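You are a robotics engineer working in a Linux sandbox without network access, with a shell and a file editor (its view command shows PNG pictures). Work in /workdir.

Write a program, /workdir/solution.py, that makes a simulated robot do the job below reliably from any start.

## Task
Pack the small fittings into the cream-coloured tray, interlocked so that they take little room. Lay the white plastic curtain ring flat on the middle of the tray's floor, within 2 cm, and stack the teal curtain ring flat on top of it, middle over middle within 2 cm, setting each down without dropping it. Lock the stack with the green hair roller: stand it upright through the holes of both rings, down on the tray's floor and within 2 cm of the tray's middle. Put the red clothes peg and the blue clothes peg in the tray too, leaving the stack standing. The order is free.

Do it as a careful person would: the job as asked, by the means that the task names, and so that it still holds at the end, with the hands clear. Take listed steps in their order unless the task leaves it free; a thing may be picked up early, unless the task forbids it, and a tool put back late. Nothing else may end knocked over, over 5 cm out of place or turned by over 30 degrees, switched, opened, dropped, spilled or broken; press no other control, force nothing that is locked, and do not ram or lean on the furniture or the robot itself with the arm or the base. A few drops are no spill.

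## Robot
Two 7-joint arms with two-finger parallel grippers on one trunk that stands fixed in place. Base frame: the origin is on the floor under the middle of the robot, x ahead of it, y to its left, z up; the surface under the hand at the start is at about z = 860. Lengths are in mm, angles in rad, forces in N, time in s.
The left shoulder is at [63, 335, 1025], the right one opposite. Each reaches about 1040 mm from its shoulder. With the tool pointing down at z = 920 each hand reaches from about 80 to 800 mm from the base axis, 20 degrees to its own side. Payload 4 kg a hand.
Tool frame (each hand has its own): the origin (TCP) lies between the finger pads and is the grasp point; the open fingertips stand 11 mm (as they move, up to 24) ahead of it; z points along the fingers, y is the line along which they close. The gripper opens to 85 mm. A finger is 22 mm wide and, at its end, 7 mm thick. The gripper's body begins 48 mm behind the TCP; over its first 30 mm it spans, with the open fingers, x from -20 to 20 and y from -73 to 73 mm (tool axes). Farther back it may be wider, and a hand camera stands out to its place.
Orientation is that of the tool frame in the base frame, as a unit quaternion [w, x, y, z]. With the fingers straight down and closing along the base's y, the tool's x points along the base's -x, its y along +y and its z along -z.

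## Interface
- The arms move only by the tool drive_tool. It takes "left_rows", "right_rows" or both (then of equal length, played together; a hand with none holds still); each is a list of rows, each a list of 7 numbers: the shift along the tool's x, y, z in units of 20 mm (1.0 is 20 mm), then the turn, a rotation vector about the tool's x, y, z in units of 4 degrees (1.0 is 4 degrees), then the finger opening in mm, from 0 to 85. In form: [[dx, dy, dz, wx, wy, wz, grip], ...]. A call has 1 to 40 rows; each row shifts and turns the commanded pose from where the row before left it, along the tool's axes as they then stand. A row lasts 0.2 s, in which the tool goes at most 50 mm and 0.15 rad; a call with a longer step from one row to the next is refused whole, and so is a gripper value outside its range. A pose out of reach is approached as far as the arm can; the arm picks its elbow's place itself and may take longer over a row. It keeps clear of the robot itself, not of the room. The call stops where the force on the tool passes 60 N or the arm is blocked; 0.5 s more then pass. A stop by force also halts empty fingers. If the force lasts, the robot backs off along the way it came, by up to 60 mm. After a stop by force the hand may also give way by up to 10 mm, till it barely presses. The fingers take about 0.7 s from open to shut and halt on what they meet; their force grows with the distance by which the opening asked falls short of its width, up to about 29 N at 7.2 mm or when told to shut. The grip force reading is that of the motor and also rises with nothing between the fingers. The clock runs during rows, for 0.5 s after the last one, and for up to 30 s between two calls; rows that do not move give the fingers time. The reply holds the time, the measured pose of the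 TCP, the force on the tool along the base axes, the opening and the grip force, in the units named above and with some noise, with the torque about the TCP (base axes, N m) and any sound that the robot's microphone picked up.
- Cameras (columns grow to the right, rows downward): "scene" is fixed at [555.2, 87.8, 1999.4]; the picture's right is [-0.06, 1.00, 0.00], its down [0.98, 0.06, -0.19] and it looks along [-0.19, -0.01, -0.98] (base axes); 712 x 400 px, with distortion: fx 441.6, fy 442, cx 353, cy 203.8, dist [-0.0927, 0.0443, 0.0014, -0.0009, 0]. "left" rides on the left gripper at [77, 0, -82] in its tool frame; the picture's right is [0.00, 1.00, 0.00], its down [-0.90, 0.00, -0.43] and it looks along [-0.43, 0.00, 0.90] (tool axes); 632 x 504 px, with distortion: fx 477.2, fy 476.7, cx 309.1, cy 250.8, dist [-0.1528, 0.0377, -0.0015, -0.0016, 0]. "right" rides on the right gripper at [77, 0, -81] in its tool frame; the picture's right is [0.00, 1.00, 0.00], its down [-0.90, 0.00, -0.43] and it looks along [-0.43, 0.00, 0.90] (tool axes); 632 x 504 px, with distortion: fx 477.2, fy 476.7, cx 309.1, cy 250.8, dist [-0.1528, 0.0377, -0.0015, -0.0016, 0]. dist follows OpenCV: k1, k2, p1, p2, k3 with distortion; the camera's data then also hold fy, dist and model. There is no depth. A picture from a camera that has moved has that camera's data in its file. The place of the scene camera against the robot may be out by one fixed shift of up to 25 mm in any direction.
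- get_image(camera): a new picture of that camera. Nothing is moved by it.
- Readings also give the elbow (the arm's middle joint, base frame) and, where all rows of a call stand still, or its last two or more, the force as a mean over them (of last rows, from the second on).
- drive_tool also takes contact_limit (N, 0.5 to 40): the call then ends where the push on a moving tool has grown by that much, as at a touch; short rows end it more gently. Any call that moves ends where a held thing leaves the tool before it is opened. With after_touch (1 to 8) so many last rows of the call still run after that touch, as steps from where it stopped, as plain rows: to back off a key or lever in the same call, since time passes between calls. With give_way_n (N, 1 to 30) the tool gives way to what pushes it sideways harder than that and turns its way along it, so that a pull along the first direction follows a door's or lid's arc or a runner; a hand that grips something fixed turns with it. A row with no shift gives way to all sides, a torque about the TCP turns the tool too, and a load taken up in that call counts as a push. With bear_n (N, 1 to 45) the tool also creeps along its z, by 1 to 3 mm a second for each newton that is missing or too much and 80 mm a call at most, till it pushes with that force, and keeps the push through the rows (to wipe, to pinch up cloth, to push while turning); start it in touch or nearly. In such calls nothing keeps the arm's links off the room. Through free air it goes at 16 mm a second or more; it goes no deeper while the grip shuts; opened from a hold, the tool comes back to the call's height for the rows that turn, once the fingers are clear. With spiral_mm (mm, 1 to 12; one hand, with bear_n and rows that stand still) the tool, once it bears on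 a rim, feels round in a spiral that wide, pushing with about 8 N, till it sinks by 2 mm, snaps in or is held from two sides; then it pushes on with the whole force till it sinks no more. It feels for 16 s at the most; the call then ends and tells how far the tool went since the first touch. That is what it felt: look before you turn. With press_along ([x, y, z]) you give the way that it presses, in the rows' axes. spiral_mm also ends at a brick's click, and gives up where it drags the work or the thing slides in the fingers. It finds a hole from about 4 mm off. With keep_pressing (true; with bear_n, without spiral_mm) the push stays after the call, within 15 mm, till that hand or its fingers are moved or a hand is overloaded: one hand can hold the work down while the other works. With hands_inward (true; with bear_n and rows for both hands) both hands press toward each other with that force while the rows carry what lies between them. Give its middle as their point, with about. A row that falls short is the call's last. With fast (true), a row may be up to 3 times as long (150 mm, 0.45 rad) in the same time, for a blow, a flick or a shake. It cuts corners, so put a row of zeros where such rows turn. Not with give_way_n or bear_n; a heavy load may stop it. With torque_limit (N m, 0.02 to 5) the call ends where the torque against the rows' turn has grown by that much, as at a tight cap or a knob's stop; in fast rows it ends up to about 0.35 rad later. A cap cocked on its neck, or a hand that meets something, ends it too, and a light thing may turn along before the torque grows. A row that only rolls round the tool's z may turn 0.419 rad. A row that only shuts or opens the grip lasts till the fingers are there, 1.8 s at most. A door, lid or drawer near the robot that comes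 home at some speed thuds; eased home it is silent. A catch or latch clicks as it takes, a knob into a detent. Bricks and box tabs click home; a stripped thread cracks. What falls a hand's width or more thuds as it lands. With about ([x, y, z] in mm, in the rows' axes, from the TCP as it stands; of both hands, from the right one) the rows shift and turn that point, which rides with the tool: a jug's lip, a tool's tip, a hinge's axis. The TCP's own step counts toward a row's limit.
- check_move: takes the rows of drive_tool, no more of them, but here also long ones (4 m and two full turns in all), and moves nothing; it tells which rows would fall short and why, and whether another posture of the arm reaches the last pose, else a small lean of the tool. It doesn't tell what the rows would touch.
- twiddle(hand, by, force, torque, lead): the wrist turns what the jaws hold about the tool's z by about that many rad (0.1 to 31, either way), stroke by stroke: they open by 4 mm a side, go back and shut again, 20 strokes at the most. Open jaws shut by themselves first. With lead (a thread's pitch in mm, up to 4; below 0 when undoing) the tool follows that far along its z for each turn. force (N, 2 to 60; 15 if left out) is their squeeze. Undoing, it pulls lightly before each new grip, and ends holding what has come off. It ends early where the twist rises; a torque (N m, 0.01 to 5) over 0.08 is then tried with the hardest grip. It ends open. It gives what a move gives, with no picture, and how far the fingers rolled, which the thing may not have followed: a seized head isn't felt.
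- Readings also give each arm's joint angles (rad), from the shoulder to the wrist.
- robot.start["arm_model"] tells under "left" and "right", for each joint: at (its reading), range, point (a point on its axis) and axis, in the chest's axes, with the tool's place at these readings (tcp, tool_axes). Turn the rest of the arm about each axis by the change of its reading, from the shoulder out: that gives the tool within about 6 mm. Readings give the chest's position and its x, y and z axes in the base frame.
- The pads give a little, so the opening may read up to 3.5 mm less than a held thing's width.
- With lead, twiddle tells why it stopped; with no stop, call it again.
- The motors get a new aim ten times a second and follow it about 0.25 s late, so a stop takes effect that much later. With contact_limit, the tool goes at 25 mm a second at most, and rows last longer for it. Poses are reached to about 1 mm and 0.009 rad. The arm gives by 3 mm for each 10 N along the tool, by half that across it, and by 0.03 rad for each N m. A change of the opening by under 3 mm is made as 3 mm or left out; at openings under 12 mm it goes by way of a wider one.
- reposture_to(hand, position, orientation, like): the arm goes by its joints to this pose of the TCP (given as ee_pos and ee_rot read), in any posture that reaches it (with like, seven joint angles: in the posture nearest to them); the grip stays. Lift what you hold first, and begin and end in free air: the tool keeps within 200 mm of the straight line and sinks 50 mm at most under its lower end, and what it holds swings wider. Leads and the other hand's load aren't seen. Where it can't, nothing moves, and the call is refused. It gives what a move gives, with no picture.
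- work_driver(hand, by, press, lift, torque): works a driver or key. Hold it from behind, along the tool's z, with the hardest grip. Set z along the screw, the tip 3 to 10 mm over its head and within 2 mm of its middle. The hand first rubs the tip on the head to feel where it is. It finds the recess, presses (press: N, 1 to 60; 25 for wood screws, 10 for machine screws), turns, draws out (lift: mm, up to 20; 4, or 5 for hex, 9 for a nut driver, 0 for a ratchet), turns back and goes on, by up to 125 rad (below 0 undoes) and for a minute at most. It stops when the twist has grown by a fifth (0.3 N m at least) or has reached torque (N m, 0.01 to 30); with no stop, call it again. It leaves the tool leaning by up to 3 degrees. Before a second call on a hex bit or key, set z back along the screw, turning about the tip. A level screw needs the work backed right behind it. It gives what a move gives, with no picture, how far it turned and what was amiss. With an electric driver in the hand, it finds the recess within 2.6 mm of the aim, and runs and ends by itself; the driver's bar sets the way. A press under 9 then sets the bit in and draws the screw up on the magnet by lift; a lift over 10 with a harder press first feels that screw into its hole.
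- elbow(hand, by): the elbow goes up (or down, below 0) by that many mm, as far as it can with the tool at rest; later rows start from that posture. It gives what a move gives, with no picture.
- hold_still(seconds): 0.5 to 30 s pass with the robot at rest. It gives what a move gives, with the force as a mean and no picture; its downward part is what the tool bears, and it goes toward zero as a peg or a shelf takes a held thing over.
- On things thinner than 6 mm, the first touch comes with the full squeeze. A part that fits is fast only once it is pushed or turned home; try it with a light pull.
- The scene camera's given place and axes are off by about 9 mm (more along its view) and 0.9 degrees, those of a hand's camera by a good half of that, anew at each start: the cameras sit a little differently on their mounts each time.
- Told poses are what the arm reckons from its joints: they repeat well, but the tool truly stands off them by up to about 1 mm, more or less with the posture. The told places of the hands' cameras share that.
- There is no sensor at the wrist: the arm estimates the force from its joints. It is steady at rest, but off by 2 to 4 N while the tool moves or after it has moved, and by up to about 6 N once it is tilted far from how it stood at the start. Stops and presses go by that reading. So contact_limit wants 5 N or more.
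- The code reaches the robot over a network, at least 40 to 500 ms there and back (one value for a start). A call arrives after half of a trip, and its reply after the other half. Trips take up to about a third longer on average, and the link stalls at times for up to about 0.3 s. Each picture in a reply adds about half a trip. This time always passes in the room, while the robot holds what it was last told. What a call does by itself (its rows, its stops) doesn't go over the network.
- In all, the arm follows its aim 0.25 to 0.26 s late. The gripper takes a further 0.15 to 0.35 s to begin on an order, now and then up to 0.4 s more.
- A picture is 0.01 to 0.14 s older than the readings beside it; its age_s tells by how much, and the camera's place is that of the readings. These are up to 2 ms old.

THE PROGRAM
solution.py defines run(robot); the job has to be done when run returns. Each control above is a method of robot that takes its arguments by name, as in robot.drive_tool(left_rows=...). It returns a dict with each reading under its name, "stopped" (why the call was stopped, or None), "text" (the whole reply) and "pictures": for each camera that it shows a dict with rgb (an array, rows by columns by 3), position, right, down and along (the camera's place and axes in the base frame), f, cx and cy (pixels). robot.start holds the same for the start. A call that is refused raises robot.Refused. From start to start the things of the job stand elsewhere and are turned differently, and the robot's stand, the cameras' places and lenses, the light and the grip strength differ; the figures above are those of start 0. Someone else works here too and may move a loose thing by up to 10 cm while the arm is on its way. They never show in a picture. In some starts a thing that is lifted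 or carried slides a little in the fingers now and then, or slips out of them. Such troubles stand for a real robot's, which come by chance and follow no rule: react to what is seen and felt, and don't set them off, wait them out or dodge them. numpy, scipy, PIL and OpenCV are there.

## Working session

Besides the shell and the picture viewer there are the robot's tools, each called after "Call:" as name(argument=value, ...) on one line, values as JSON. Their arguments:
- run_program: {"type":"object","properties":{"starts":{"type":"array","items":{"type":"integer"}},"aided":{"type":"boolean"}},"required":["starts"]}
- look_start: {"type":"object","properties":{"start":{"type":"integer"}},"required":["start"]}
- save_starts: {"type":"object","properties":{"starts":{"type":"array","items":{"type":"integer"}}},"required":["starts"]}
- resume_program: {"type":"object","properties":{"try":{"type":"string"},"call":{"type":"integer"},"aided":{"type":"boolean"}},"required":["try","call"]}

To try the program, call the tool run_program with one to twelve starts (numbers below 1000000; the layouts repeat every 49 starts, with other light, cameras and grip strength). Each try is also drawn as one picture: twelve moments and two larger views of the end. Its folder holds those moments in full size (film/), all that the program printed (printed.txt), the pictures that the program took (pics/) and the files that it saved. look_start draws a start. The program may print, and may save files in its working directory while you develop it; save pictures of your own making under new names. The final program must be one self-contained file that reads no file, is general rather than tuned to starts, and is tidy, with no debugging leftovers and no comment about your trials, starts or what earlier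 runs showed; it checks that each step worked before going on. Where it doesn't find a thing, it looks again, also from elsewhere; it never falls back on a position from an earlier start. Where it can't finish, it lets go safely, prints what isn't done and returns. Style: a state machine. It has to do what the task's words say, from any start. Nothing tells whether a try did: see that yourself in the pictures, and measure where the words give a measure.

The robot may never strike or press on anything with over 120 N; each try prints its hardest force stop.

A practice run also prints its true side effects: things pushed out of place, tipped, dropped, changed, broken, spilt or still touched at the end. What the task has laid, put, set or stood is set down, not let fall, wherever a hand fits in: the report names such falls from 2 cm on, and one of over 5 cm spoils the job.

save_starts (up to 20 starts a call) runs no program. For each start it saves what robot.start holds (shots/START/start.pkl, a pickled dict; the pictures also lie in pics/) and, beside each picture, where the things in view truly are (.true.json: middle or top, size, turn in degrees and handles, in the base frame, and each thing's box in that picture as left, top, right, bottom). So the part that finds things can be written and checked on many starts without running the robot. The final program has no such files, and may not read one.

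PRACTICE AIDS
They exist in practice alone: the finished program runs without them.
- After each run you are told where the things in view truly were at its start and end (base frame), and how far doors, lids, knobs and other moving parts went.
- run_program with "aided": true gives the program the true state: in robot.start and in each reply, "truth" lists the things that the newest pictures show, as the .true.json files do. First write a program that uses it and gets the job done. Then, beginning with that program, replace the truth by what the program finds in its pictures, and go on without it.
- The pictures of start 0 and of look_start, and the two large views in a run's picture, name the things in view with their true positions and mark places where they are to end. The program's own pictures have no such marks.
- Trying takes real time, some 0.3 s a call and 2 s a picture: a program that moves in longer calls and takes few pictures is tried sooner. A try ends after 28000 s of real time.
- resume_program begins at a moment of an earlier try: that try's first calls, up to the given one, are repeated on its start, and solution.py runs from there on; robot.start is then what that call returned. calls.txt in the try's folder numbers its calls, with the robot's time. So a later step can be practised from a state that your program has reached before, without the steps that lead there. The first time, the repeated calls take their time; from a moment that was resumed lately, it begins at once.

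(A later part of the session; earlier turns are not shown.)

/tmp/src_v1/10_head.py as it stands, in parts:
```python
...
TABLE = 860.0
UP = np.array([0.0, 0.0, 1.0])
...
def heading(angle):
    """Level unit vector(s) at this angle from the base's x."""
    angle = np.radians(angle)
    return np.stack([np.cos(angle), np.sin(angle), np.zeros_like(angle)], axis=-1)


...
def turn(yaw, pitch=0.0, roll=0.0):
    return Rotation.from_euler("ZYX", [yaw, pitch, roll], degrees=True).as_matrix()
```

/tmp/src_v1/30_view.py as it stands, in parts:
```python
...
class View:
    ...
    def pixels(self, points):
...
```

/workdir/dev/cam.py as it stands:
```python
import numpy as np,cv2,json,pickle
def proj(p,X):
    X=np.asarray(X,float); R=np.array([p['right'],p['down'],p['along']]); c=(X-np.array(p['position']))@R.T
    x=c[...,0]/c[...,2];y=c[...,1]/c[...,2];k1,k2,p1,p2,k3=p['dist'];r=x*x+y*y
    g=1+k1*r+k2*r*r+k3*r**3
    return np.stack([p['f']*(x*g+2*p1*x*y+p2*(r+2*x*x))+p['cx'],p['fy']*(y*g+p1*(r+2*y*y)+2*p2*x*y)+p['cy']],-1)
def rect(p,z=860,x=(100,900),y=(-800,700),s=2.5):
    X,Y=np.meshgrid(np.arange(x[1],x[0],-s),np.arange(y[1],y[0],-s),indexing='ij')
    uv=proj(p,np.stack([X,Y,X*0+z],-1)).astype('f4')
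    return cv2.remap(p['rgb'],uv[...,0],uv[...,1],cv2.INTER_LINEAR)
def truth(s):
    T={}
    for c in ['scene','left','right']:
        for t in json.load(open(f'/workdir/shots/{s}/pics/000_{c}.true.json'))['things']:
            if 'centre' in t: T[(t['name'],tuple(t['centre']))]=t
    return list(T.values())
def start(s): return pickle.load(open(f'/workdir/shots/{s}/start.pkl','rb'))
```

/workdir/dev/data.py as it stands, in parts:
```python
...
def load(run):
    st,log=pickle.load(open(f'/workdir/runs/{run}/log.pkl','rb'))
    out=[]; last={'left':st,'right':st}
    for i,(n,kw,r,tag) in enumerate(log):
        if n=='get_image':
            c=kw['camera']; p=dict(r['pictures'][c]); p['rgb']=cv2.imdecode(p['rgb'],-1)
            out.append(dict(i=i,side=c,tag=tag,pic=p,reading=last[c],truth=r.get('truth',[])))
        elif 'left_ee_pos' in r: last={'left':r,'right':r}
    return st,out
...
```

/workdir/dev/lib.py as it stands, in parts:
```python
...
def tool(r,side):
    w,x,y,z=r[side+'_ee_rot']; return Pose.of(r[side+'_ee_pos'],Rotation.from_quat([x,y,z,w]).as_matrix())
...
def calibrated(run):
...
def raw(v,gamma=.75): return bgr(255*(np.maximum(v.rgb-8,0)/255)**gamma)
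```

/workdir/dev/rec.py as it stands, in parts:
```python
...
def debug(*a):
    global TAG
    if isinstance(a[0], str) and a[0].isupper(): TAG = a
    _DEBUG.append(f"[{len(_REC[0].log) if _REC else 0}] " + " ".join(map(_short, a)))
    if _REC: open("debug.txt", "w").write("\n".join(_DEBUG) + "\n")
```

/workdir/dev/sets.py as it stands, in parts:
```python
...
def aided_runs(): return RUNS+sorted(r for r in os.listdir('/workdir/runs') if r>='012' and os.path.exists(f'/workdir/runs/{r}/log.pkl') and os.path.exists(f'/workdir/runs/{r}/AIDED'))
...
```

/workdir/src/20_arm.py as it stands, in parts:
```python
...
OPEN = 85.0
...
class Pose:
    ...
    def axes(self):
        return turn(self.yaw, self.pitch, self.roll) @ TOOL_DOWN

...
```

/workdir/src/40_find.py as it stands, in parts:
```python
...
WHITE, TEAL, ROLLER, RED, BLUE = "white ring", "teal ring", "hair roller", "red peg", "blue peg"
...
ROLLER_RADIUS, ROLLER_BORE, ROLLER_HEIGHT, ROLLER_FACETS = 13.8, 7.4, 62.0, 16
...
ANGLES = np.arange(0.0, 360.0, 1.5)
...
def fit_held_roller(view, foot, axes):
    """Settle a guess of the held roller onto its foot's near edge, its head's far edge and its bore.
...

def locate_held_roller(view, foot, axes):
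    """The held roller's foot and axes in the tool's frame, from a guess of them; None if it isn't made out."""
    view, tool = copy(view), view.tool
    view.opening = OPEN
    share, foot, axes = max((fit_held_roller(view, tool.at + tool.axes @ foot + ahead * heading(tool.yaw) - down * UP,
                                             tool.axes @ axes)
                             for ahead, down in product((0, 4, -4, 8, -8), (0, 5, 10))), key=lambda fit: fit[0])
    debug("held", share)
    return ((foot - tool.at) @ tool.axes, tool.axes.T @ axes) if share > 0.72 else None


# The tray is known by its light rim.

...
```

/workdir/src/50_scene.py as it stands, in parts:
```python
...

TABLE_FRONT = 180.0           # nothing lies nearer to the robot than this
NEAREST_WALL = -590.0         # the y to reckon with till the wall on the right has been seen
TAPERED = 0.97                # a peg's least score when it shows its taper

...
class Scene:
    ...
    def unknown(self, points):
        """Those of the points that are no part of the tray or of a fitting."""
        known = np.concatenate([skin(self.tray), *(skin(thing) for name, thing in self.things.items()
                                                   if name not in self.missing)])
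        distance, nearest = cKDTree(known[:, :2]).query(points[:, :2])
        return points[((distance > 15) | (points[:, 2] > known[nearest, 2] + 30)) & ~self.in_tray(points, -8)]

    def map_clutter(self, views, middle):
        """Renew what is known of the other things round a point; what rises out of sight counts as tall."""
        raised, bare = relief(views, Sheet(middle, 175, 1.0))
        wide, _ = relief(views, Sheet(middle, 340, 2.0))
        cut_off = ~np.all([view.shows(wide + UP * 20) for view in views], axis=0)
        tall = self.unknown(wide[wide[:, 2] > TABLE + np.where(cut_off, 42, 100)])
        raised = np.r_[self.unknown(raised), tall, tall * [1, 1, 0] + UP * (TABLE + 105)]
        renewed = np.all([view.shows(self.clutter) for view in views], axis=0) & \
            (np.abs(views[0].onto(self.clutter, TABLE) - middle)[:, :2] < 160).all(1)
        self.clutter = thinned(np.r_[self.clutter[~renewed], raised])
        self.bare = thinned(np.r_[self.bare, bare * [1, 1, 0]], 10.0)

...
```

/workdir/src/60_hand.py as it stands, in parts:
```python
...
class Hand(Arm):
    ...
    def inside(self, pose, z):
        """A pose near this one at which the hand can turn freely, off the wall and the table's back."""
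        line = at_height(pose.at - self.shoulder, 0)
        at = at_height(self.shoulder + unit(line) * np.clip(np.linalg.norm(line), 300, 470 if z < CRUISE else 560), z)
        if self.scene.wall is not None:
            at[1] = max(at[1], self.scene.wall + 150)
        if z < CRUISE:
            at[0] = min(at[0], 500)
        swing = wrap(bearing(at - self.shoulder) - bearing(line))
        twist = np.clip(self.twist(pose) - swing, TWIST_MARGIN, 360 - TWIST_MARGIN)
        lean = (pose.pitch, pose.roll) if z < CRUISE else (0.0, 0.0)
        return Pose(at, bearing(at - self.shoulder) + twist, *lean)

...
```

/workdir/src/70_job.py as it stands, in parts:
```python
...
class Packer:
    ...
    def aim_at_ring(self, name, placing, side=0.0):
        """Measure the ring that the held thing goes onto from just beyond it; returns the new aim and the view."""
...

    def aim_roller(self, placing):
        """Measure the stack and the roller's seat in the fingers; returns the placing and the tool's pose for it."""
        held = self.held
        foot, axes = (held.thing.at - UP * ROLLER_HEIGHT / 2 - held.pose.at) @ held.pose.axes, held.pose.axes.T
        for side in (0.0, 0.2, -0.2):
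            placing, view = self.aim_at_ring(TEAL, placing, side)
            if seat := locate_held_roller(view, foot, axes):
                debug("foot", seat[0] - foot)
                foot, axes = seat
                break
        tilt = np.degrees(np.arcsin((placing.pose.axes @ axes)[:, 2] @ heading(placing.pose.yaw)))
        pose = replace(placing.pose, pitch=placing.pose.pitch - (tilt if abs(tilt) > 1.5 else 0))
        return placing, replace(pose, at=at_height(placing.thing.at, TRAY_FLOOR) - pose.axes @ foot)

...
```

```bash
cd /workdir && sed -n 330,600p src/70_job.py; cat dev/rec.py; cat dev/rel.py; cat dev/lib.py; cat dev/sets.py
```

```text
            hand.park()
        return State.SURVEY

    def survey(self):
        """Look over the whole table for what is missing, each time from other places."""
        scene, views = self.scene, []
        if self.surveys >= MOST_SURVEYS:
            return State.FINISH
        posts = SURVEYS[self.surveys % 2]
        self.surveys += 1
        for hand in self.hands:
            hand.park()
        for self.hand in self.hands:
            hand, own = self.hand, []
            for post in posts:
                hand.roam(hand.post(*post))
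                own.append(hand.look())
            hand.park()
            if not hand.calibrated:
                hand.calibrate(own)
            if scene.wall is None and hand.side == "right" and posts is SURVEYS[0]:
                scene.wall = find_wall(*own[:2])
            views += own
        scene.tray = find_tray(views, (420, 0), 430) or scene.tray
        for name in list(scene.missing):
            if found := scene.sightings(views, name):
                scene.note(found[0])
        debug("wall", scene.wall, scene.tray, *scene.things.values())
        calibrated = all(hand.calibrated for hand in self.hands) or self.surveys > 2
        return State.CHECK if scene.tray and scene.wall and calibrated else State.SURVEY

    def check(self):
        """See where the tray stands now and what lies in it."""
        scene = self.scene
        if gap(scene.tray.at, self.hand.shoulder) > 560 or not self.name:
            self.use_hand_for(scene.tray.at)
        for variant in range(3):
            aimed = scene.tray.at
            views = self.hand.scan(aimed, variant)
            tray = find_tray(views, aimed, 260)
            scene.tray = tray or scene.tray
            if tray and gap(tray.at, aimed) < 25 and tray.score > 0.7:
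                break
        if tray is None:
            return State.SURVEY
        self.renew(views, tray.at, ORDER)
        scene.map_clutter(views, tray.at)
        debug("tray", tray, *(t for t in scene.things.values() if scene.in_tray(t.at)), scene.missing)
        return State.CHOOSE

    def choose(self):
        """Take the first thing that is still to be set down in its place, or what lies in its way."""
        scene = self.scene
        for name in ORDER:
            if self.packed(name) and (name in self.laid or self.tries[name] >= 4):
                continue
            if self.tries[name] >= MOST_TRIES or (name in scene.missing and self.searches[name] >= MOST_SEARCHES):
                if name in PEGS:
                    continue
                break
            strays = [other for other in (ROLLER, TEAL) if ORDER.index(other) > ORDER.index(name)
                      and other not in scene.missing and self.tries[other] < MOST_TRIES
                      and scene.in_tray(scene.things[other].at) and not self.packed(other)]
            if not strays and name not in scene.missing and scene.covered(name):
                if name in PEGS:
                    continue
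                break
            self.name, self.in_the_way = (strays + [name])[0], bool(strays)
            if self.name in scene.missing:
                self.searches[name] += 1
                return State.SURVEY
            if self.name == ROLLER and not (self.squared or self.in_the_way or scene.things[ROLLER].fallen):
                return State.SQUARE
            self.tries[self.name] += 1
            return State.INSPECT
        return State.FINISH

    def inspect(self):
        """Look at the thing and at what stands round it."""
        scene = self.scene
        for _ in range(3):
            aimed = scene.things[self.name].at
            self.use_hand_for(aimed, scene.tray.at)
            views = self.hand.scan(aimed, self.tries[self.name] - 1)
            self.renew(views, aimed, [self.name])
            if self.name in scene.missing:
                return State.CHOOSE
            if gap(scene.things[self.name].at, aimed) < 30:
                scene.map_clutter(views, aimed)
                self.felt = []
                return State.GRASP
        raise Trouble("it is somewhere else at each look")

    def grasp(self):
        hand, scene = self.hand, self.scene
        grasp = self.hover_over()
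        if grasp is None:
            return State.CHOOSE
        debug("grasp", grasp)
        hand.go(grasp.hover, grip=grasp.opening)
        hand.set_grip(grasp.opening)
        self.failed.append(grasp.pose)
        if hand.feel_down(grasp.pose, 5.0) and hand.aim.at[2] > grasp.pose.at[2] + 2.5:
            if hand.aim.at[2] > grasp.pose.at[2] + 16 or not scene.in_tray(grasp.thing.at):
                raise Trouble("the fingers met something on the way down")
            hand.go(hand.aim.shifted(UP * 3))
        width, (least, most) = hand.set_grip(0), grip_of(grasp.thing).widths
        debug("width", width)
        if not least < width < most:
            self.let_go(grasp)
            if self.name == ROLLER and most <= width < 29 and len(self.felt) < 6:
                self.felt.append((grasp.pose.yaw - scene.things[ROLLER].yaw, width))
                self.failed.pop()
                return State.GRASP
            scene.note(replace(scene.things[self.name], exact=False))
            raise Trouble(f"the grip reads {width:.1f} mm")
        self.failed.pop()
        tool = hand.pose
        across = tool.axes[:, 1]
        centred = grasp.thing.at + at_height(across, 0) * ((tool.at - grasp.pose.at) @ across)
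        self.held = replace(grasp, thing=replace(grasp.thing, at=centred), pose=replace(grasp.pose, at=tool.at))
        self.laid.discard(self.name)
        self.squared = self.squared and self.name not in RINGS
        hand.go(self.held.hover, step=15.0)
        self.keep_holding()
        if grasp.pose.pitch == SLANT:
            return State.STAND_UP
        if self.in_the_way or grasp.thing.fallen:
            return State.PUT_ASIDE
        return State.INSERT if self.name == ROLLER else State.PLACE

    def place(self):
        placing = self.carry_to(self.places(self.held.thing))
        if self.name == TEAL:
            placing, _ = self.aim_at_ring(WHITE, placing)
            self.hand.go(placing.pose.shifted(UP * 50))
        self.set_down(placing)
        self.laid.add(self.name)
        return State.CHECK

    def square(self):
        """Pinch both rings at once across each pair of flats, so that their holes line up."""
        scene, hand = self.scene, self.hand
        white, teal = scene.things[WHITE], scene.things[TEAL]
        stack = replace(teal, at=at_height((white.at + teal.at) / 2, TRAY_FLOOR + RING_HEIGHT / 2))
        first = bearing(teal.at - white.at) + 90
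        first += wrap(stack.yaw - first, 60)
        obstacles = scene.obstacles(but=RINGS)
        self.squared = True
        for spin in (0, 60, 120):
            pinch = self.best([(grasp_at(stack, first + spin + half_turn, lean, opening),
                                0.5 * abs(lean[0]) + 2 * (60 - opening))
                               for half_turn, lean, opening in product((0, 180), LEANS, (60, 55))], obstacles)
            if pinch is None or pinch.room < 0:
                continue
            hand.shift(pinch.hover)
            hand.set_grip(pinch.opening)
            if hand.feel_down(pinch.pose, 5.0) and hand.aim.at[2] > pinch.pose.at[2] + 2.5:
                hand.go(pinch.hover, step=15.0)
                continue
            hand.set_grip(0)
            debug("pinch", hand.width, hand.pose.at - pinch.pose.at, pinch.room)
            self.let_go(pinch)
            for ring in (white, teal):
                scene.note(replace(ring, at=at_height(stack.at, ring.at[2]), yaw=stack.yaw))
        return State.CHECK

    def insert(self):
        hand = self.hand
        placing = self.carry_to(self.places(self.held.thing))
        for spread in (0.8, 1.2, 1.7, 2.4):
            placing, pose = self.aim_roller(placing)
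            if self.feel_through(pose, spread):
                self.scene.note(placing.thing)
                self.laid.add(ROLLER)
                self.let_go(placing)
                return State.CHECK
            hand.go(hand.aim.raised_to(pose.at[2] + 60), step=10.0)
        self.squared = False
        raise Trouble("it does not go through the rings")

    def stand_up(self):
        """Swing the roller, which was taken at a slant, upright and stand it where it lay."""
        self.held = self.held.stood_up()
        self.hand.go(self.held.hover)
        self.keep_holding()
        self.set_down(self.held)
        return State.CHOOSE

    def put_aside(self):
        """Lay the held thing on the table; a lying roller so that it can be stood up there."""
        thing = self.held.thing
        obstacles = self.scene.obstacles(but=(self.name,))
        placing = self.carry_to(self.places_aside(thing), lambda laying: thing.name != ROLLER or not thing.fallen
                                or self.plan_standing_up(laying.thing, obstacles))
        self.set_down(placing)
        return State.CHECK

    def recover(self):
        """Get rid of what is still held, or note where it was lost, and look again."""
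        hand, held = self.hand, self.held
        if held:
            hand.set_grip(0)
            still_held = self.holding()
            hand.go(hand.aim.raised_to(max(held.hover.at[2], hand.aim.at[2])), step=15.0)
            if still_held:
                return State.PUT_ASIDE
            self.scene.note(replace(held.thing, at=at_height(hand.aim.at, held.thing.at[2])))
            self.scene.dropped.add(self.name)
            self.held = None
        return State.CHECK if self.scene.tray and self.scene.wall else State.SURVEY

    def finish(self):
        """Set down whatever is still held right where the hand is, and take both hands away."""
        hand = self.hand
        if self.holding():
            hand.feel_down(hand.aim.raised_to(TABLE), 3.0)
            self.let_go(self.held)
        for hand in self.hands:
            hand.park()
        return State.DONE


def run(robot):
    Packer(robot).run()


import pickle as _pickle
_run = run
class _Recorder:
    def __init__(self, robot):
        self._r = robot; self.start = robot.start; self.Refused = robot.Refused; self.log = []
    def __getattr__(self, name):
        def call(**kw):
            try: reply = getattr(self._r, name)(**kw)
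            except self.Refused as e:
                self.log.append((name, kw, {"refused": str(e), "pictures": {}}, globals().get("TAG"))); raise
            slim = {k: v for k, v in reply.items() if k not in ("pictures", "text")}
            if name != "get_image": slim.pop("truth", None); slim["tail"] = reply["text"][-260:]
            slim["pictures"] = {c: {k: (v if k != "rgb" else cv2.imencode(".png", v)[1]) for k, v in p.items()} for c, p in reply.get("pictures", {}).items()}
            self.log.append((name, kw, slim, globals().get("TAG")))
            return reply
        return call
def run(robot):
    rec = _Recorder(robot); _REC.append(rec)
    try: _run(rec)
    finally:
        start = {k: v for k, v in robot.start.items() if k != "pictures"}
        _pickle.dump((start, rec.log), open("log.pkl", "wb"))
np.set_printoptions(precision=1, suppress=True)
def _short(x):
    if isinstance(x, Thing): return f"<{x.name} {x.at} y{x.yaw:.0f} s{x.score:.2f}{' fallen' if x.fallen else ''}>"
    if isinstance(x, Pose): return f"({x.at} y{wrap(x.yaw):.0f} p{x.pitch:.0f} r{x.roll:.0f})"
    if isinstance(x, Grasp): return f"{_short(x.thing)} {_short(x.pose)} o{x.opening:.0f} room{x.room:.0f}"
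    if isinstance(x, float): return f"{x:.2f}"
    if isinstance(x, set): return "missing="+",".join(x) if x else ""
    return str(x)
_DEBUG = []; _REC = []
def debug(*a):
    global TAG
    if isinstance(a[0], str) and a[0].isupper(): TAG = a
    _DEBUG.append(f"[{len(_REC[0].log) if _REC else 0}] " + " ".join(map(_short, a)))
    if _REC: open("debug.txt", "w").write("\n".join(_DEBUG) + "\n")
from sets import *
from fake import OFF
def scans(o):
    for a,b,c in zip(o,o[1:],o[2:]):
        va,vb,vc=a['view'],b['view'],c['view']
        if a['side']==b['side']==c['side'] and abs(gap(va.tool.at,vb.tool.at)-30)<3 and abs(gap(va.tool.at,vc.tool.at)-30)<3 and va.tool.at[2]>1100 and abs(gap(vb.tool.at,vc.tool.at)-42)<4: yield a,[va,vb,vc]
def scene_of(d,last):
    sc=Scene(); sc.wall=-700
    for t in d['truth']:
        if t['name']=='sorting tray': last['tray']=Thing('tray',at_height(t.get('centre',t.get('top')),864),t['yaw'])
    sc.tray=last.get('tray',Thing('tray',np.array([0,2000,864.]))); names={'curtain ring':[WHITE,TEAL],'clothes peg':[RED,BLUE],'hair roller':[ROLLER]}
    for t in d['truth']:
        if names.get(t['name']) and 'centre' in t:
            n=names[t['name']].pop(); sc.note(Thing(n,np.array(t['centre'])+(4*heading(t['yaw']+90) if n in PEGS else 0),t['yaw']))
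    return sc
def phantoms(runs):
    out=[]
    for run in runs:
        last={}; keys=set(); ox=OFF[int(run.split('start')[1])%49][0]
        for d,V in scans(calibrated(run)):
            sc=scene_of(d,last); mid=V[0].tool.at+60*heading(V[0].tool.yaw); mid[2]=860
            key=(tuple(np.round(mid/30)),round(V[0].tool.yaw/30))
            if key in keys: continue
            keys.add(key); sc.map_clutter(V,mid); c=sc.clutter
            ph=c[(c[:,0]<520+ox)&(c[:,1]>-570)]
            out.append((len(ph),int((ph[:,2]>935).sum()),run,d['i'],cv2.resize(cloud_picture(V[0],c,mid,230),(301,301)) if len(ph)>3 or (c[:,2]>960).sum()>30 else None,int((c[:,2]>960).sum())))
    return out
if __name__=='__main__':
    out=phantoms([r for r in aided_runs() if r>='013']); out.sort(key=lambda o:-o[0]-3*o[1])
    print(len(out),[o[:2] for o in out[:30]],sum(o[5] for o in out))
    ims=[cv2.putText(o[4],f'{o[2][9:]}.{o[3]}',(2,12),0,.45,(0,255,0)) for o in out[:10] if o[4] is not None]; ims+=[o[4] for o in sorted(out,key=lambda o:-o[5])[:15-len(ims)] if o[4] is not None]; ims+=[ims[0]*0]*(15-len(ims))
    cv2.imwrite('view/a.png',np.vstack([np.hstack(ims[k:k+5]) for k in (0,5,10)]))
import glob,sys,time,pickle
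sys.path.insert(0,'/workdir/dev')
for _f in sorted(glob.glob('/workdir/src/*.py')): exec(compile(open(_f).read(),_f,'exec'))
from data import load,RUNS
from mont import mont
def tool(r,side):
    w,x,y,z=r[side+'_ee_rot']; return Pose.of(r[side+'_ee_pos'],Rotation.from_quat([x,y,z,w]).as_matrix())
def view(d,mount=np.zeros(6),col=np.ones(3,'f4')): return View(d['pic'],tool(d['reading'],d['side']),d['reading'][d['side']+'_width'],mount,col)
def calibrated(run):
    import os
    st,o=load(run); f=f'/workdir/runs/{run}/cal.pkl'
    if not os.path.exists(f):
        C={}
        for side in ('left','right'):
            V=[view(d) for d in o if d['side']==side][:4 if run<'011' else 5]
            C[side]=(find_mount(V)[0],find_table_colour(V))
        pickle.dump(C,open(f,'wb'))
    C=pickle.load(open(f,'rb'))
    for d in o: d['view']=view(d,*C[d['side']])
    return o
def show(c): return bgr(255*np.clip(c*[.7,.56,.42],0,1)**.8)
def bgr(a): return np.clip(a,0,255).astype('u1')[...,::-1].copy()
np.set_printoptions(precision=2,suppress=True,linewidth=170)
def debug(*a): pass

from replay import replay
def cloud_picture(v,pts,middle,half=200):
    sh=Sheet(middle,half,1.0); im,ok=v.colours(sh.points(860)); im=show(im*(.6+.4*ok[...,None]))
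    pts=pts[np.argsort(pts[:,2])]; c=np.rint(sh.cells(pts)).astype(int)
    for (i,j),z in zip(c,pts[:,2]): cv2.circle(im,(int(j),int(i)),1,cv2.applyColorMap(np.uint8([[np.clip((z-860)*2.55,0,255)]]),cv2.COLORMAP_JET)[0,0].tolist(),-1)
    return im
def raw(v,gamma=.75): return bgr(255*(np.maximum(v.rgb-8,0)/255)**gamma)
"""ring crops with truth from aided runs -> /tmp/rings.pkl"""
from lib import *
import os
def aided_runs(): return RUNS+sorted(r for r in os.listdir('/workdir/runs') if r>='012' and os.path.exists(f'/workdir/runs/{r}/log.pkl') and os.path.exists(f'/workdir/runs/{r}/AIDED'))
def ring_cases(run):
    for d in calibrated(run):
        v=d['view']
        if v.opening<80: continue
        T=[t for t in d['truth'] if t['name']=='curtain ring' and 'centre' in t and t['tilt']<3]
        R=[t for t in d['truth'] if 'roller' in t['name'] and 'centre' in t]
        for t in T:
            c=np.array(t['centre'])
            if any(u is not t and gap(u['centre'],c)<50 and u['centre'][2]>c[2] for u in T+R): continue
            if not v.shows(c+30*heading(ANGLES)).all() or gap(c,v.at)>230: continue
            rgb,_=v.colours((c+UP*5+21*heading(ANGLES))[None]); name=TEAL if np.median(tints(rgb)[0])>.28 else WHITE
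            yield d,name,c,t['yaw']
```

```bash
cd /workdir && cat dev/py && cat dev/fake.py | head -40 && time dev/py dev/rel.py
```

```text
#!/bin/bash
PYTHONPATH=/workdir/dev:$PYTHONPATH exec python3 "$@"
"""kinematic stand-in for the robot"""
from lib import *
from cam import start
class Fake:
    class Refused(Exception): pass
    def __init__(s,n):
        s.start=start(n); s.r={k:v for k,v in s.start.items() if k!='pictures'}; s.r['stopped']=None
        s.arms={k:Arm(s,k) for k in ('left','right')}; s.aim={k:a.pose for k,a in s.arms.items()}; s.trace=[]; s.calls=0; s.reps=0; s.dev=[]
    def put(s,k,q,pose):
        a=s.arms[k]; p,ax=a.chain(q); s.trace.append((k,p[3],ax[3],q)); s.r=dict(s.r); s.aim[k]=pose
        s.r[k+'_joint angles']=list(q); s.r[k+'_ee_pos']=list(pose.at); s.r[k+'_ee_rot']=list(Rotation.from_matrix(pose.axes).as_quat()[[3,0,1,2]])
    def drive_tool(s,left_rows=None,right_rows=None,**kw):
        k='left' if left_rows else 'right'; s.calls+=1
        for r in left_rows or right_rows:
            p=s.aim[k]; n=Pose.of(p.at+p.axes@np.array(r[:3])*20,p.axes@Rotation.from_rotvec(np.array(r[3:6])*4,degrees=True).as_matrix())
            s.put(k,s.arms[k].course(np.array(s.r[k+'_joint angles']),[n,n])[-1],n)
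        return s.r
    def glide(s,k,q):
        q0=np.array(s.r[k+'_joint angles']); s.dev.append((np.linalg.norm(s.arms[k].chain((q0+q)/2)[0][7]-s.aim[k].at),s.aim[k].at))
        for t in np.linspace(0,1,6): s.put(k,q0+t*(q-q0),s.aim[k])
    def reposture_to(s,hand,position,like,orientation):
        s.calls+=1; s.reps+=1; a=s.arms[hand]; q=np.array(like)
        if np.linalg.norm(a.chain(q)[0][7]-position)>1: print('bad like',q)
        if np.linalg.norm(a.chain(q)[0][3]-a.chain(np.array(s.r[hand+'_joint angles']))[0][3])>12: s.glide(hand,q)
        return s.r
    def elbow(s,hand,by):
        a=s.arms[hand]; q=np.array(s.r[hand+'_joint angles']); s.calls+=1
        for _ in range(200):
            p,ax=a.chain(q); n=np.linalg.svd(np.c_[np.cross(ax[:7],p[7]-p[:7]),ax[:7]].T)[2][-1]
            c=max((q+.04*n,q-.04*n),key=lambda x:a.chain(x)[0][3][2])
            if a.chain(c)[0][3][2]<p[3][2]+.02: break
            q=a.course(c,[s.aim[hand]])[-1]; s.put(hand,q,s.aim[hand])
        return s.r
    def clearance(s,ox,oy):
        wall=-600+oy; out=[]
        for k,e,a,q in s.trace:
            if k=='right':
                h=e-65*a*np.sign(a[1]); out.append(min(np.hypot(max(h[0]-35-ox,0),max(h[1]-wall-112,0))-48,h[1]-wall-48))
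        return min(out,default=999)
OFF=dict(enumerate([(50,-50),(50,-50),(0,0),(50,-100),(0,0),(0,-50),(0,-50),(0,0),(50,-50),(0,-50),(0,-50),(-50,-50),(-50,0),(0,-100),(0,-50),(0,-100),(0,0),(0,-100),(-50,-50),(50,-50),(0,0),(0,-50),(-50,0),(50,-50),(50,-100),(50,-50),(0,-50),(0,-50),(0,-50),(-50,0)]))
68 [(351, 168), (125, 98), (112, 56), (62, 62), (233, 0), (175, 0), (161, 0), (135, 0), (88, 13), (104, 4), (40, 20), (62, 7), (82, 0), (82, 0), (79, 0), (75, 0), (72, 0), (70, 0), (39, 10), (63, 0), (55, 0), (52, 0), (51, 0), (46, 0), (41, 0), (40, 0), (37, 0), (36, 0), (34, 0), (33, 0)] 2347
real	2m39.546s
user	2m0.002s
sys	0m19.326s
```

View /workdir/view/a.png

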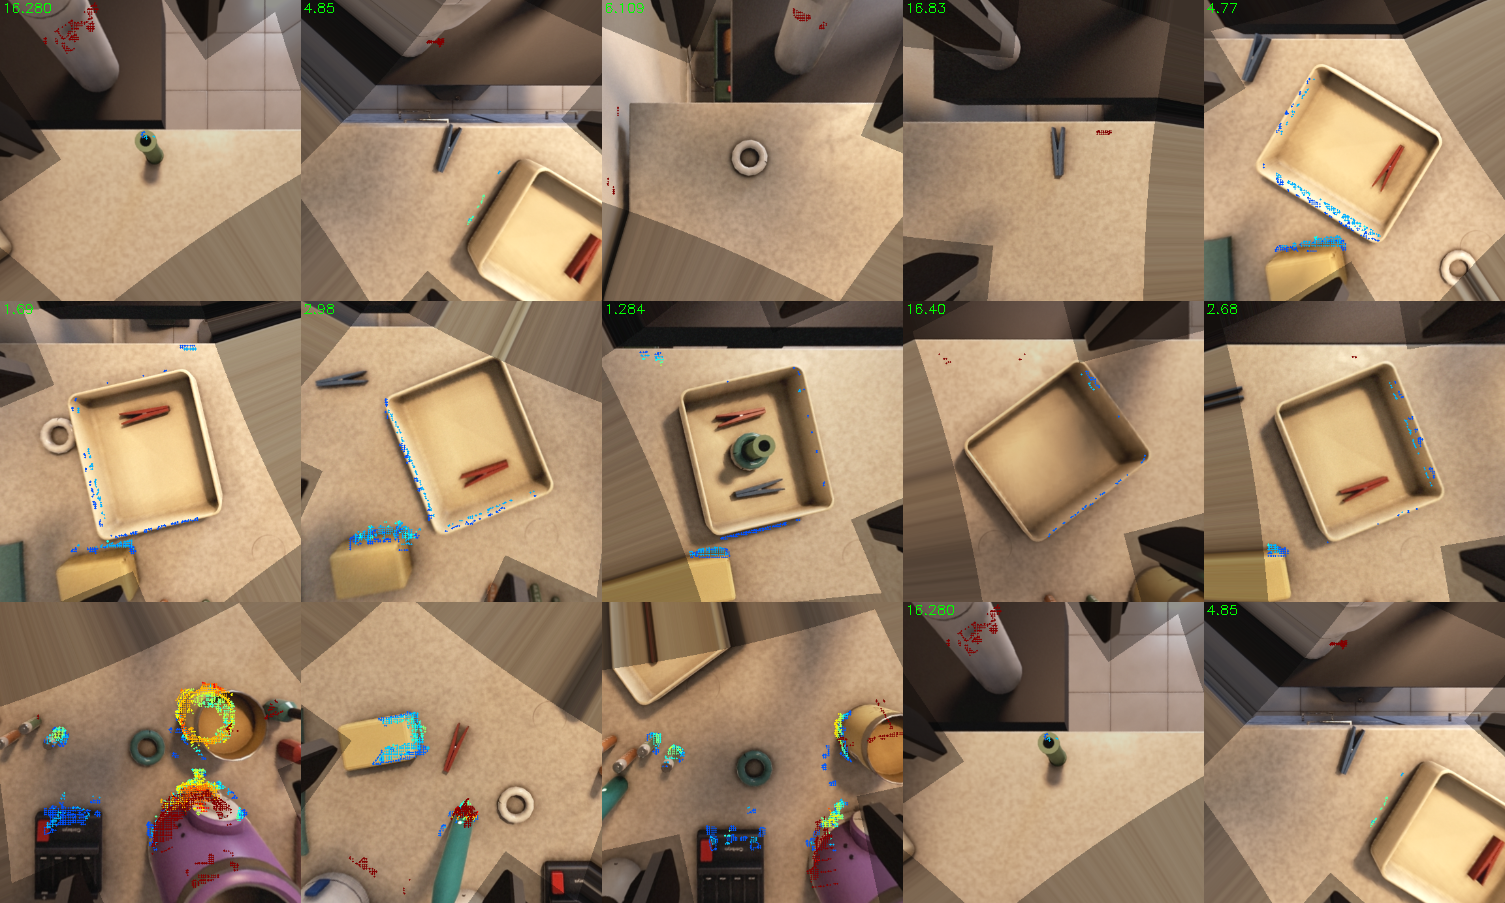

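```bash
cd /workdir && python3 - <<'E'
import re
p='src/50_scene.py'; s=open(p).read()
s=s.replace('''TABLE_FRONT = 180.0           # nothing lies nearer to the robot than this
''','''TABLE_FRONT = 180.0           # nothing lies nearer to the robot than this
TABLE_BACK = 500.0            # tall things stand only beyond this
''')
s=s.replace('''        """Those of the points that are no part of the tray or of a fitting."""
''','''        """Those of the points that are no part of the tray, of a fitting, of the wall or of the robot."""
        points = points[(points[:, 0] > TABLE_FRONT) & (points[:, 1] > self.wall + 30)]
''')
s=s.replace('''        tall = self.unknown(wide[wide[:, 2] > TABLE + np.where(cut_off, 42, 100)])
        raised = np.r_[self.unknown(raised), tall, tall * [1, 1, 0] + UP * (TABLE + 105)]
''','''        tall = self.unknown(wide[(wide[:, 2] > TABLE + np.where(cut_off, 42, 100)) & (wide[:, 0] > TABLE_BACK)])
        raised = self.unknown(raised[(raised[:, 2] < TABLE + 70) | (raised[:, 0] > TABLE_BACK)])
        raised = np.r_[raised, tall, tall * [1, 1, 0] + UP * (TABLE + 105)]
''')
open(p,'w').write(s)
p='src/60_hand.py'; s=open(p).read()
s=s.replace("at[0] = min(at[0], 500)","at[0] = min(at[0], TABLE_BACK)")
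open(p,'w').write(s)
E
cat dev/dbg.sh; cat dev/cam.py | head -40; python3 - <<'E'
import json,glob
for n in (0,11,3):
    T=json.load(open(glob.glob(f'/workdir/shots/{n}/pics/*scene*.true.json')[0]))
    T=T['things'] if isinstance(T,dict) and 'things' in T else T
    print(n)
    for t in T: print('  ',t['name'],t.get('centre',t.get('top')),t.get('size'))
E
```

```text
#!/bin/bash
# compact view of a run's debug log
grep -v -E '^\[[0-9]+\] (CHOOSE|CHECK|INSPECT|GRASP|PLACE|UNFOLD) ' /workdir/runs/$1/debug.txt | sed -e 's/ \+/ /g; s/\[ /[/g; s/ \]/]/g; s/ peg//g; s/ ring//g; s/hair //g; s/<tray [^>]*> //; s/ s[0-9]\.[0-9]*>/>/g' | cut -c1-${2:-200}
import numpy as np,cv2,json,pickle
def proj(p,X):
    X=np.asarray(X,float); R=np.array([p['right'],p['down'],p['along']]); c=(X-np.array(p['position']))@R.T
    x=c[...,0]/c[...,2];y=c[...,1]/c[...,2];k1,k2,p1,p2,k3=p['dist'];r=x*x+y*y
    g=1+k1*r+k2*r*r+k3*r**3
    return np.stack([p['f']*(x*g+2*p1*x*y+p2*(r+2*x*x))+p['cx'],p['fy']*(y*g+p1*(r+2*y*y)+2*p2*x*y)+p['cy']],-1)
def rect(p,z=860,x=(100,900),y=(-800,700),s=2.5):
    X,Y=np.meshgrid(np.arange(x[1],x[0],-s),np.arange(y[1],y[0],-s),indexing='ij')
    uv=proj(p,np.stack([X,Y,X*0+z],-1)).astype('f4')
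    return cv2.remap(p['rgb'],uv[...,0],uv[...,1],cv2.INTER_LINEAR)
def truth(s):
    T={}
    for c in ['scene','left','right']:
        for t in json.load(open(f'/workdir/shots/{s}/pics/000_{c}.true.json'))['things']:
            if 'centre' in t: T[(t['name'],tuple(t['centre']))]=t
    return list(T.values())
def start(s): return pickle.load(open(f'/workdir/shots/{s}/start.pkl','rb'))
0
   curtain ring [527.0, -152.0, 866.0] [54.0, 47.0, 12.0]
   sorting tray [400.0, 17.0, 864.0] [158.0, 188.0]
   curtain ring [593.0, 364.0, 866.0] [54.0, 47.0, 12.0]
   hair roller [485.0, 563.0, 891.0] [28.0, 24.0, 62.0]
   clothes peg [500.0, -426.0, 866.0] [72.0, 8.0, 12.0]
   sorting tray [400.0, 17.0, 882.0] [170.0, 200.0, 45.0]
   clothes peg [433.0, -196.0, 866.0] [72.0, 8.0, 12.0]
   peg jaw [441.0, -194.0, 866.0] None
   bath sponge [630.0, -250.0, 876.0] None
   peg jaw [507.0, -422.0, 866.0] None
   wax tin [670.0, 250.0, 895.0] [86.0, 86.0, 70.0]
11
   curtain ring [310.0, -517.0, 866.0] [54.0, 47.0, 12.0]
   sorting tray [268.0, -134.0, 864.0] [158.0, 188.0]
   curtain ring [320.0, 35.0, 866.0] [54.0, 47.0, 12.0]
   hair roller [294.0, 300.0, 891.0] [28.0, 24.0, 62.0]
   clothes peg [348.0, -406.0, 866.0] [72.0, 8.0, 12.0]
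   sorting tray [268.0, -134.0, 882.0] [170.0, 200.0, 45.0]
   clothes peg [421.0, -487.0, 866.0] [72.0, 8.0, 12.0]
   rechargeable battery [580.0, -74.0, 885.0] [14.0, 14.0, 50.0]
   rechargeable battery [600.0, -42.0, 885.0] [14.0, 14.0, 50.0]
   electric toothbrush [650.0, -130.0, 971.0] [31.0, 31.0, 222.0]
   rechargeable battery [600.0, -106.0, 885.0] [14.0, 14.0, 50.0]
   rechargeable battery [580.0, -138.0, 885.0] [14.0, 14.0, 50.0]
   peg jaw [347.0, -398.0, 866.0] None
   bath sponge [530.0, -250.0, 876.0] None
   peg jaw [422.0, -495.0, 866.0] None
   battery charger switch [732.0, 6.0, 880.0] None
3
   curtain ring [512.0, -554.0, 866.0] [54.0, 47.0, 12.0]
   sorting tray [509.0, -80.0, 864.0] [158.0, 188.0]
   curtain ring [544.0, 120.0, 866.0] [54.0, 47.0, 12.0]
   hair roller [354.0, -66.0, 891.0] [28.0, 24.0, 62.0]
   clothes peg [330.0, -333.0, 866.0] [72.0, 8.0, 12.0]
   sorting tray [509.0, -80.0, 882.0] [170.0, 200.0, 45.0]
   clothes peg [345.0, -508.0, 866.0] [72.0, 8.0, 12.0]
   peg jaw [353.0, -508.0, 866.0] None
   peg jaw [322.0, -335.0, 866.0] None
   rechargeable battery [680.0, -89.0, 885.0] [14.0, 14.0, 50.0]
   rechargeable battery [700.0, -57.0, 885.0] [14.0, 14.0, 50.0]
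   bath sponge [630.0, -300.0, 876.0] None
   rechargeable battery [680.0, -153.0, 885.0] [14.0, 14.0, 50.0]
   rechargeable battery [700.0, -121.0, 885.0] [14.0, 14.0, 50.0]
   wax tin [670.0, 200.0, 895.0] [86.0, 86.0, 70.0]
   electric toothbrush [750.0, -180.0, 971.0] [31.0, 31.0, 222.0]
```

```bash
cd /workdir && cat > dev/held.py <<'E'
"""held-roller fits against truth"""
from sets import *
def cases(run):
    o=calibrated(run); st,log=pickle.load(open(f'/workdir/runs/{run}/log.pkl','rb'))
    for d in o:
        v=d['view']
        if not 20<v.opening<26: continue
        R=[t for t in d['truth'] if 'roller' in t['name'] and 'centre' in t and np.linalg.norm(np.array(t['centre'])-v.tool.at)<45]
        if R: yield d,R[0]
def draw(v,foot,axes,col,im):
    for z,r in ((0,ROLLER_RADIUS),(62,ROLLER_RADIUS),(62,ROLLER_BORE)):
        p=v.pixels(foot+(UP*z+r*heading(ANGLES[::6]))@axes.T)
        for q in p: cv2.circle(im,tuple(np.rint(q).astype(int)),0,col,-1)
if __name__=='__main__':
    ims=[]
    for run in [r for r in aided_runs() if r>='012']:
        for d,t in cases(run):
            v=d['view']; tool=v.tool; c=np.array(t['centre'])
            foot=(c-31*UP-tool.at)@tool.axes; axes=tool.axes.T
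            w=copy(v); w.opening=OPEN
            fits=[fit_held_roller(w, tool.at + tool.axes @ foot + ahead * heading(tool.yaw) - down * UP,tool.axes @ axes) for ahead, down in product((0, 4, -4, 8, -8), (0, 5, 10))]
            s,f,a=max(fits,key=lambda f:f[0])
            print(run,d['i'],f'p{tool.pitch:.0f} tilt{t["tilt"]:.1f} share {s:.2f} first {fits[0][0]:.2f}',((f+31*a[:,2]-c)@turn(tool.yaw)),f'{np.degrees(np.arccos(a[2,2])):.1f}')
            im=raw(v); draw(v,f,a,(0,0,255),im); p=v.pixels(c).astype(int)
            im=im[max(p[1]-150,0):p[1]+110,p[0]-80:p[0]+80]; im=cv2.copyMakeBorder(im,0,260-im.shape[0],0,160-im.shape[1],0)
            ims.append(cv2.putText(im,f'{run[:3]}.{run[9:]}.{d["i"]} {s:.2f}',(2,12),0,.4,(0,255,0)))
    ims=ims[-27:]; ims+=[ims[0]*0]*(-len(ims)%9)
    cv2.imwrite('view/a.png',np.vstack([np.hstack(ims[k:k+9]) for k in range(0,len(ims),9)]))
E
dev/py dev/held.py
```

```text
012_start0 230 p-0 tilt0.0 share 1.00 first 0.61 [ 1.55 -1.01  0.35] 0.2
012_start0 232 p0 tilt0.0 share 0.96 first 0.62 [ 2.27 -0.96  0.42] 0.2
012_start0 234 p-0 tilt0.0 share 1.00 first 0.61 [ 2.21 -0.29 -0.64] 0.2
012_start0 236 p0 tilt0.0 share 0.90 first 0.44 [ 3.81 -0.79 -1.29] 0.5
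012_start0 238 p0 tilt0.0 share 0.59 first 0.40 [-0.97 -0.4   6.33] 3.2
012_start0 307 p-0 tilt0.0 share 1.00 first 0.64 [ 2.   -0.47  0.5 ] 0.1
012_start0 309 p0 tilt0.0 share 0.96 first 0.62 [ 2.03 -0.48  0.62] 0.2
012_start0 311 p0 tilt0.0 share 1.00 first 0.63 [ 2.07 -0.46  0.27] 0.3
012_start0 313 p0 tilt0.0 share 0.91 first 0.57 [ 3.74 -0.59 -1.22] 0.5
012_start0 315 p0 tilt0.0 share 0.62 first 0.40 [-0.84 -0.69  6.65] 3.5
012_start12 551 p0 tilt0.0 share 0.93 first 0.93 [0.48 0.21 0.12] 0.0
012_start12 553 p0 tilt0.0 share 0.77 first 0.71 [ 1.89  0.2  -0.72] 0.0
012_start12 555 p0 tilt0.0 share 0.96 first 0.62 [1.12 0.6  0.2 ] 0.3
012_start12 557 p-0 tilt0.0 share 0.89 first 0.89 [-0.09  0.36  0.2 ] 0.2
012_start12 559 p-0 tilt0.0 share 0.56 first 0.37 [ 3.67  1.43 -2.11] 0.6
012_start25 220 p0 tilt0.0 share 0.89 first 0.89 [ 1.07  0.37 -0.2 ] 0.2
012_start25 222 p0 tilt0.0 share 0.82 first 0.82 [ 0.67  0.29 -0.01] 0.2
013_start1 275 p0 tilt0.0 share 0.94 first 0.93 [-0.51  0.71 -0.11] 0.2
013_start16 310 p0 tilt0.0 share 0.90 first 0.90 [ 1.56  0.88 -0.82] 0.3
013_start16 355 p0 tilt0.0 share 0.90 first 0.90 [ 1.77  1.31 -0.97] 0.2
013_start2 384 p20 tilt1.0 share 0.70 first 0.63 [ 0.6   1.29 -1.85] 2.2
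013_start2 386 p20 tilt1.0 share 0.72 first 0.72 [-0.49  0.74  0.24] 0.2
013_start2 430 p20 tilt0.0 share 0.71 first 0.69 [-4.54  0.44  3.69] 5.5
013_start2 476 p20 tilt0.0 share 0.84 first 0.84 [-0.7   0.68 -0.32] 0.0
013_start3 275 p-10 tilt1.0 share 0.80 first 0.80 [ 0.7   0.24 -0.83] 0.2
013_start4 367 p0 tilt0.0 share 0.87 first 0.87 [-0.16  1.34  0.74] 0.1
013_start6 259 p0 tilt0.0 share 0.97 first 0.96 [-0.97  0.47  0.41] 0.2
```

View /workdir/view/a.png

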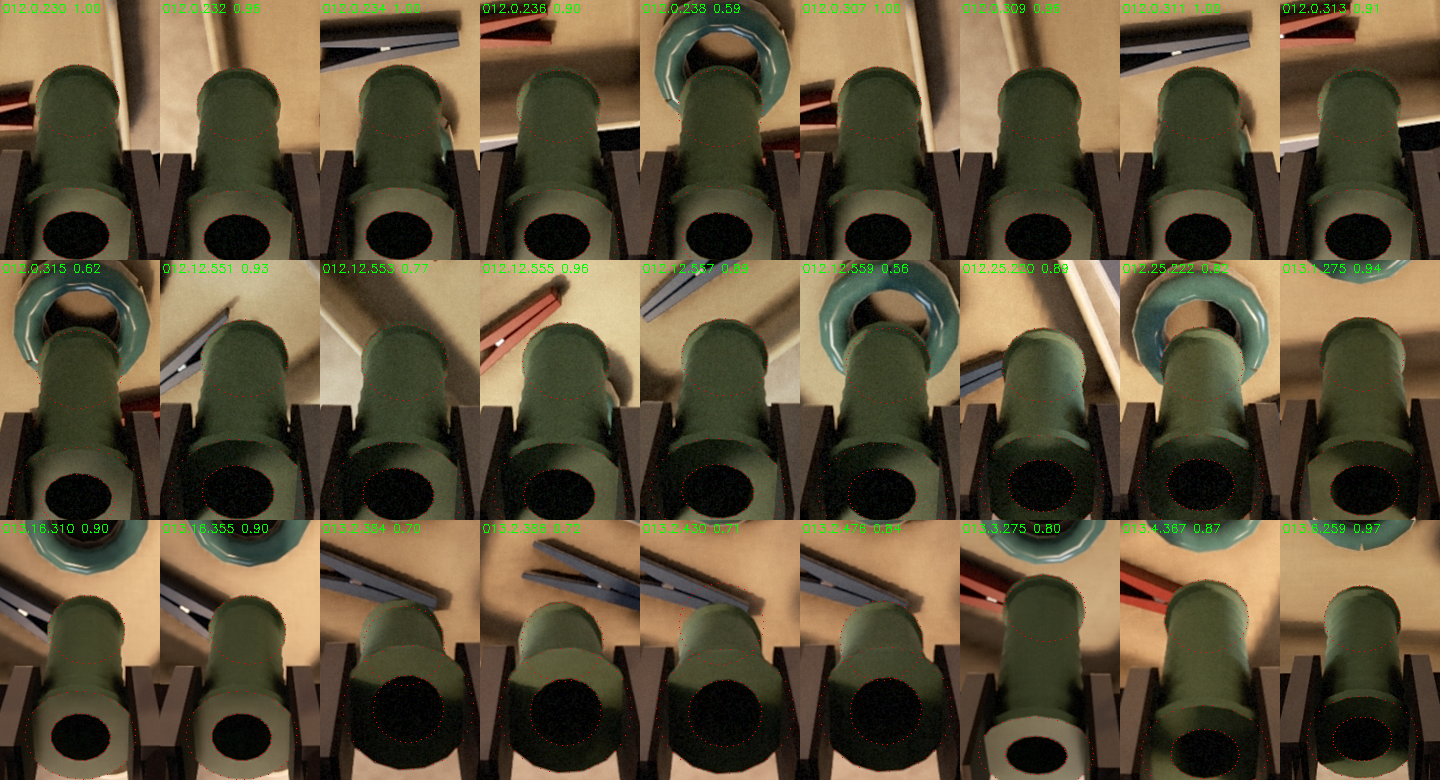

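```bash
cd /workdir && python3 - <<'E'
p='src/40_find.py'; s=open(p).read()
a=s.index('def locate_held_roller'); b=s.index('# The tray is known')
s=s[:a]+'''def locate_held_roller(views, foot, axes):
    """How well the held roller is made out, and its foot and axes in the tool's frame, from a guess of them.

    It stands still in the pictures, so their brightest parts show it free of dark things behind it."""
    view, tool = copy(views[-1]), views[-1].tool
    view.opening, view.rgb = OPEN, np.max([each.rgb for each in views], axis=0)
    guess = tool.at + tool.axes @ foot
    fits = [fit_held_roller(view, guess + ahead * heading(tool.yaw) - down * UP, tool.axes @ axes)
            for ahead, down in product((0, 4, -4, 8, -8), (0, 5, 10))]
    share, foot, axes = max(fits, key=lambda fit: fit[0] - 0.008 * np.linalg.norm(fit[1] - guess))
    return share, (foot - tool.at) @ tool.axes, tool.axes.T @ axes


'''+s[b:]
open(p,'w').write(s)
p='src/70_job.py'; s=open(p).read()
a=s.index('    def aim_roller'); b=s.index('        tilt = np.degrees(np.arcsin')
s=s[:a]+'''    def aim_roller(self, placing, least):
        """Measure the stack and the roller's seat in the fingers; returns the placing and the tool's pose for it.

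        A seat that is made out less well than `least` gives way to the one with which it was grasped."""
        held, views, seats = self.held, [], []
        grasped = (held.thing.at - UP * ROLLER_HEIGHT / 2 - held.pose.at) @ held.pose.axes, held.pose.axes.T
        for side in (0.0, 0.2, -0.2):
            placing, view = self.aim_at_ring(TEAL, placing, side)
            views.append(view)
            seats.append(locate_held_roller(views, *grasped))
            debug("held", seats[-1][0], seats[-1][1] - grasped[0])
            if seats[-1][0] > 0.86:
                break
        _, foot, axes = max([(least, *grasped), *seats], key=lambda seat: seat[0])
'''+s[b:]
s=s.replace('''        for spread in (0.8, 1.2, 1.7, 2.4):
            placing, pose = self.aim_roller(placing)''','''        for spread, least in ((0.8, 0.8), (1.2, 0.65), (1.7, 0.86), (2.4, 0.55)):
            placing, pose = self.aim_roller(placing, least)''')
open(p,'w').write(s)
E
cat > dev/t.py <<'E'
from held import *
for run,groups in (('013_start2',[(384,),(384,386),(430,),(476,),(384,386,430)]),('012_start0',[(230,),(230,238),(230,236,238)]),('012_start12',[(553,),(553,555),(553,555,557),(559,553)]),('012_start25',[(220,222)])):
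    C={d['i']:(d,t) for d,t in cases(run)}
    for g in groups:
        d,t=C[g[-1]]; tool=d['view'].tool; foot=(np.array(t['centre'])-31*UP-tool.at)@tool.axes
        s,f,a=locate_held_roller([C[i][0]['view'] for i in g],foot,tool.axes.T)
        print(run,g,f'{s:.2f}',(tool.axes@(f-foot))@turn(tool.yaw),f'{np.degrees(np.arccos((tool.axes@a)[2,2])):.1f}')
E
dev/py dev/t.py
```

```text
013_start2 (384,) 0.70 [ 1.81  1.29 -1.83] 2.2
013_start2 (384, 386) 0.73 [-0.39  0.73  0.24] 0.2
013_start2 (430,) 0.70 [-0.08  0.4  -0.15] 0.1
013_start2 (476,) 0.84 [-0.7   0.68 -0.32] 0.0
013_start2 (384, 386, 430) 0.81 [-0.26  0.37 -0.17] 0.0
012_start0 (230,) 1.00 [ 1.44 -1.01  0.35] 0.2
012_start0 (230, 238) 0.72 [ 1.73 -0.41  1.89] 9.0
012_start0 (230, 236, 238) 0.71 [ 2.   -0.39  1.15] 8.4
012_start12 (553,) 0.77 [ 1.9   0.2  -0.72] 0.0
012_start12 (553, 555) 0.97 [0.98 0.6  0.14] 0.3
012_start12 (553, 555, 557) 0.95 [ 0.16  0.37 -0.18] 0.0
012_start12 (559, 553) 0.79 [ 1.87  0.22 -0.4 ] 0.4
012_start25 (220, 222) 0.92 [0.56 0.28 0.03] 0.2
```

```bash
cd /workdir && cat > dev/t.py <<'E'
from held import *
C={d['i']:(d,t) for d,t in cases('012_start0')}
ims=[]
for g in [(230,),(238,),(230,238),(230,236),(230,232,234)]:
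    d,t=C[g[-1]]; tool=d['view'].tool; foot=(np.array(t['centre'])-31*UP-tool.at)@tool.axes
    s,f,a=locate_held_roller([C[i][0]['view'] for i in g],foot,tool.axes.T)
    v=copy(d['view']); v.rgb=np.max([C[i][0]['view'].rgb for i in g],0); im=raw(v); draw(v,tool.at+tool.axes@f,tool.axes@a,(0,0,255),im)
    p=v.pixels(np.array(t['centre'])).astype(int); ims.append(cv2.resize(im[p[1]-150:p[1]+150,p[0]-80:p[0]+80],None,fx=2,fy=2)); print(g,s,(tool.axes@(f-foot))@turn(tool.yaw),t['centre'],tool.at)
cv2.imwrite('view/a.png',np.hstack(ims))
E
dev/py dev/t.py
```

```text
(230,) 1.0 [ 1.44 -1.01  0.35] [375.0, -47.0, 981.0] [ 374.4  -46.  1013.6]
(238,) 0.5869426406926407 [ 0.75 -0.39  6.37] [397.0, 20.0, 940.0] [395.6  20.5 972.6]
(230, 238) 0.7158522727272727 [ 1.73 -0.41  1.89] [397.0, 20.0, 940.0] [395.6  20.5 972.6]
(230, 236) 1.0 [ 2.24 -0.88 -0.32] [335.0, -13.0, 981.0] [ 333.2  -11.6 1013.3]
(230, 232, 234) 1.0 [ 2.11 -0.3  -0.69] [464.0, 0.0, 981.0] [ 462.5    0.4 1013. ]
```

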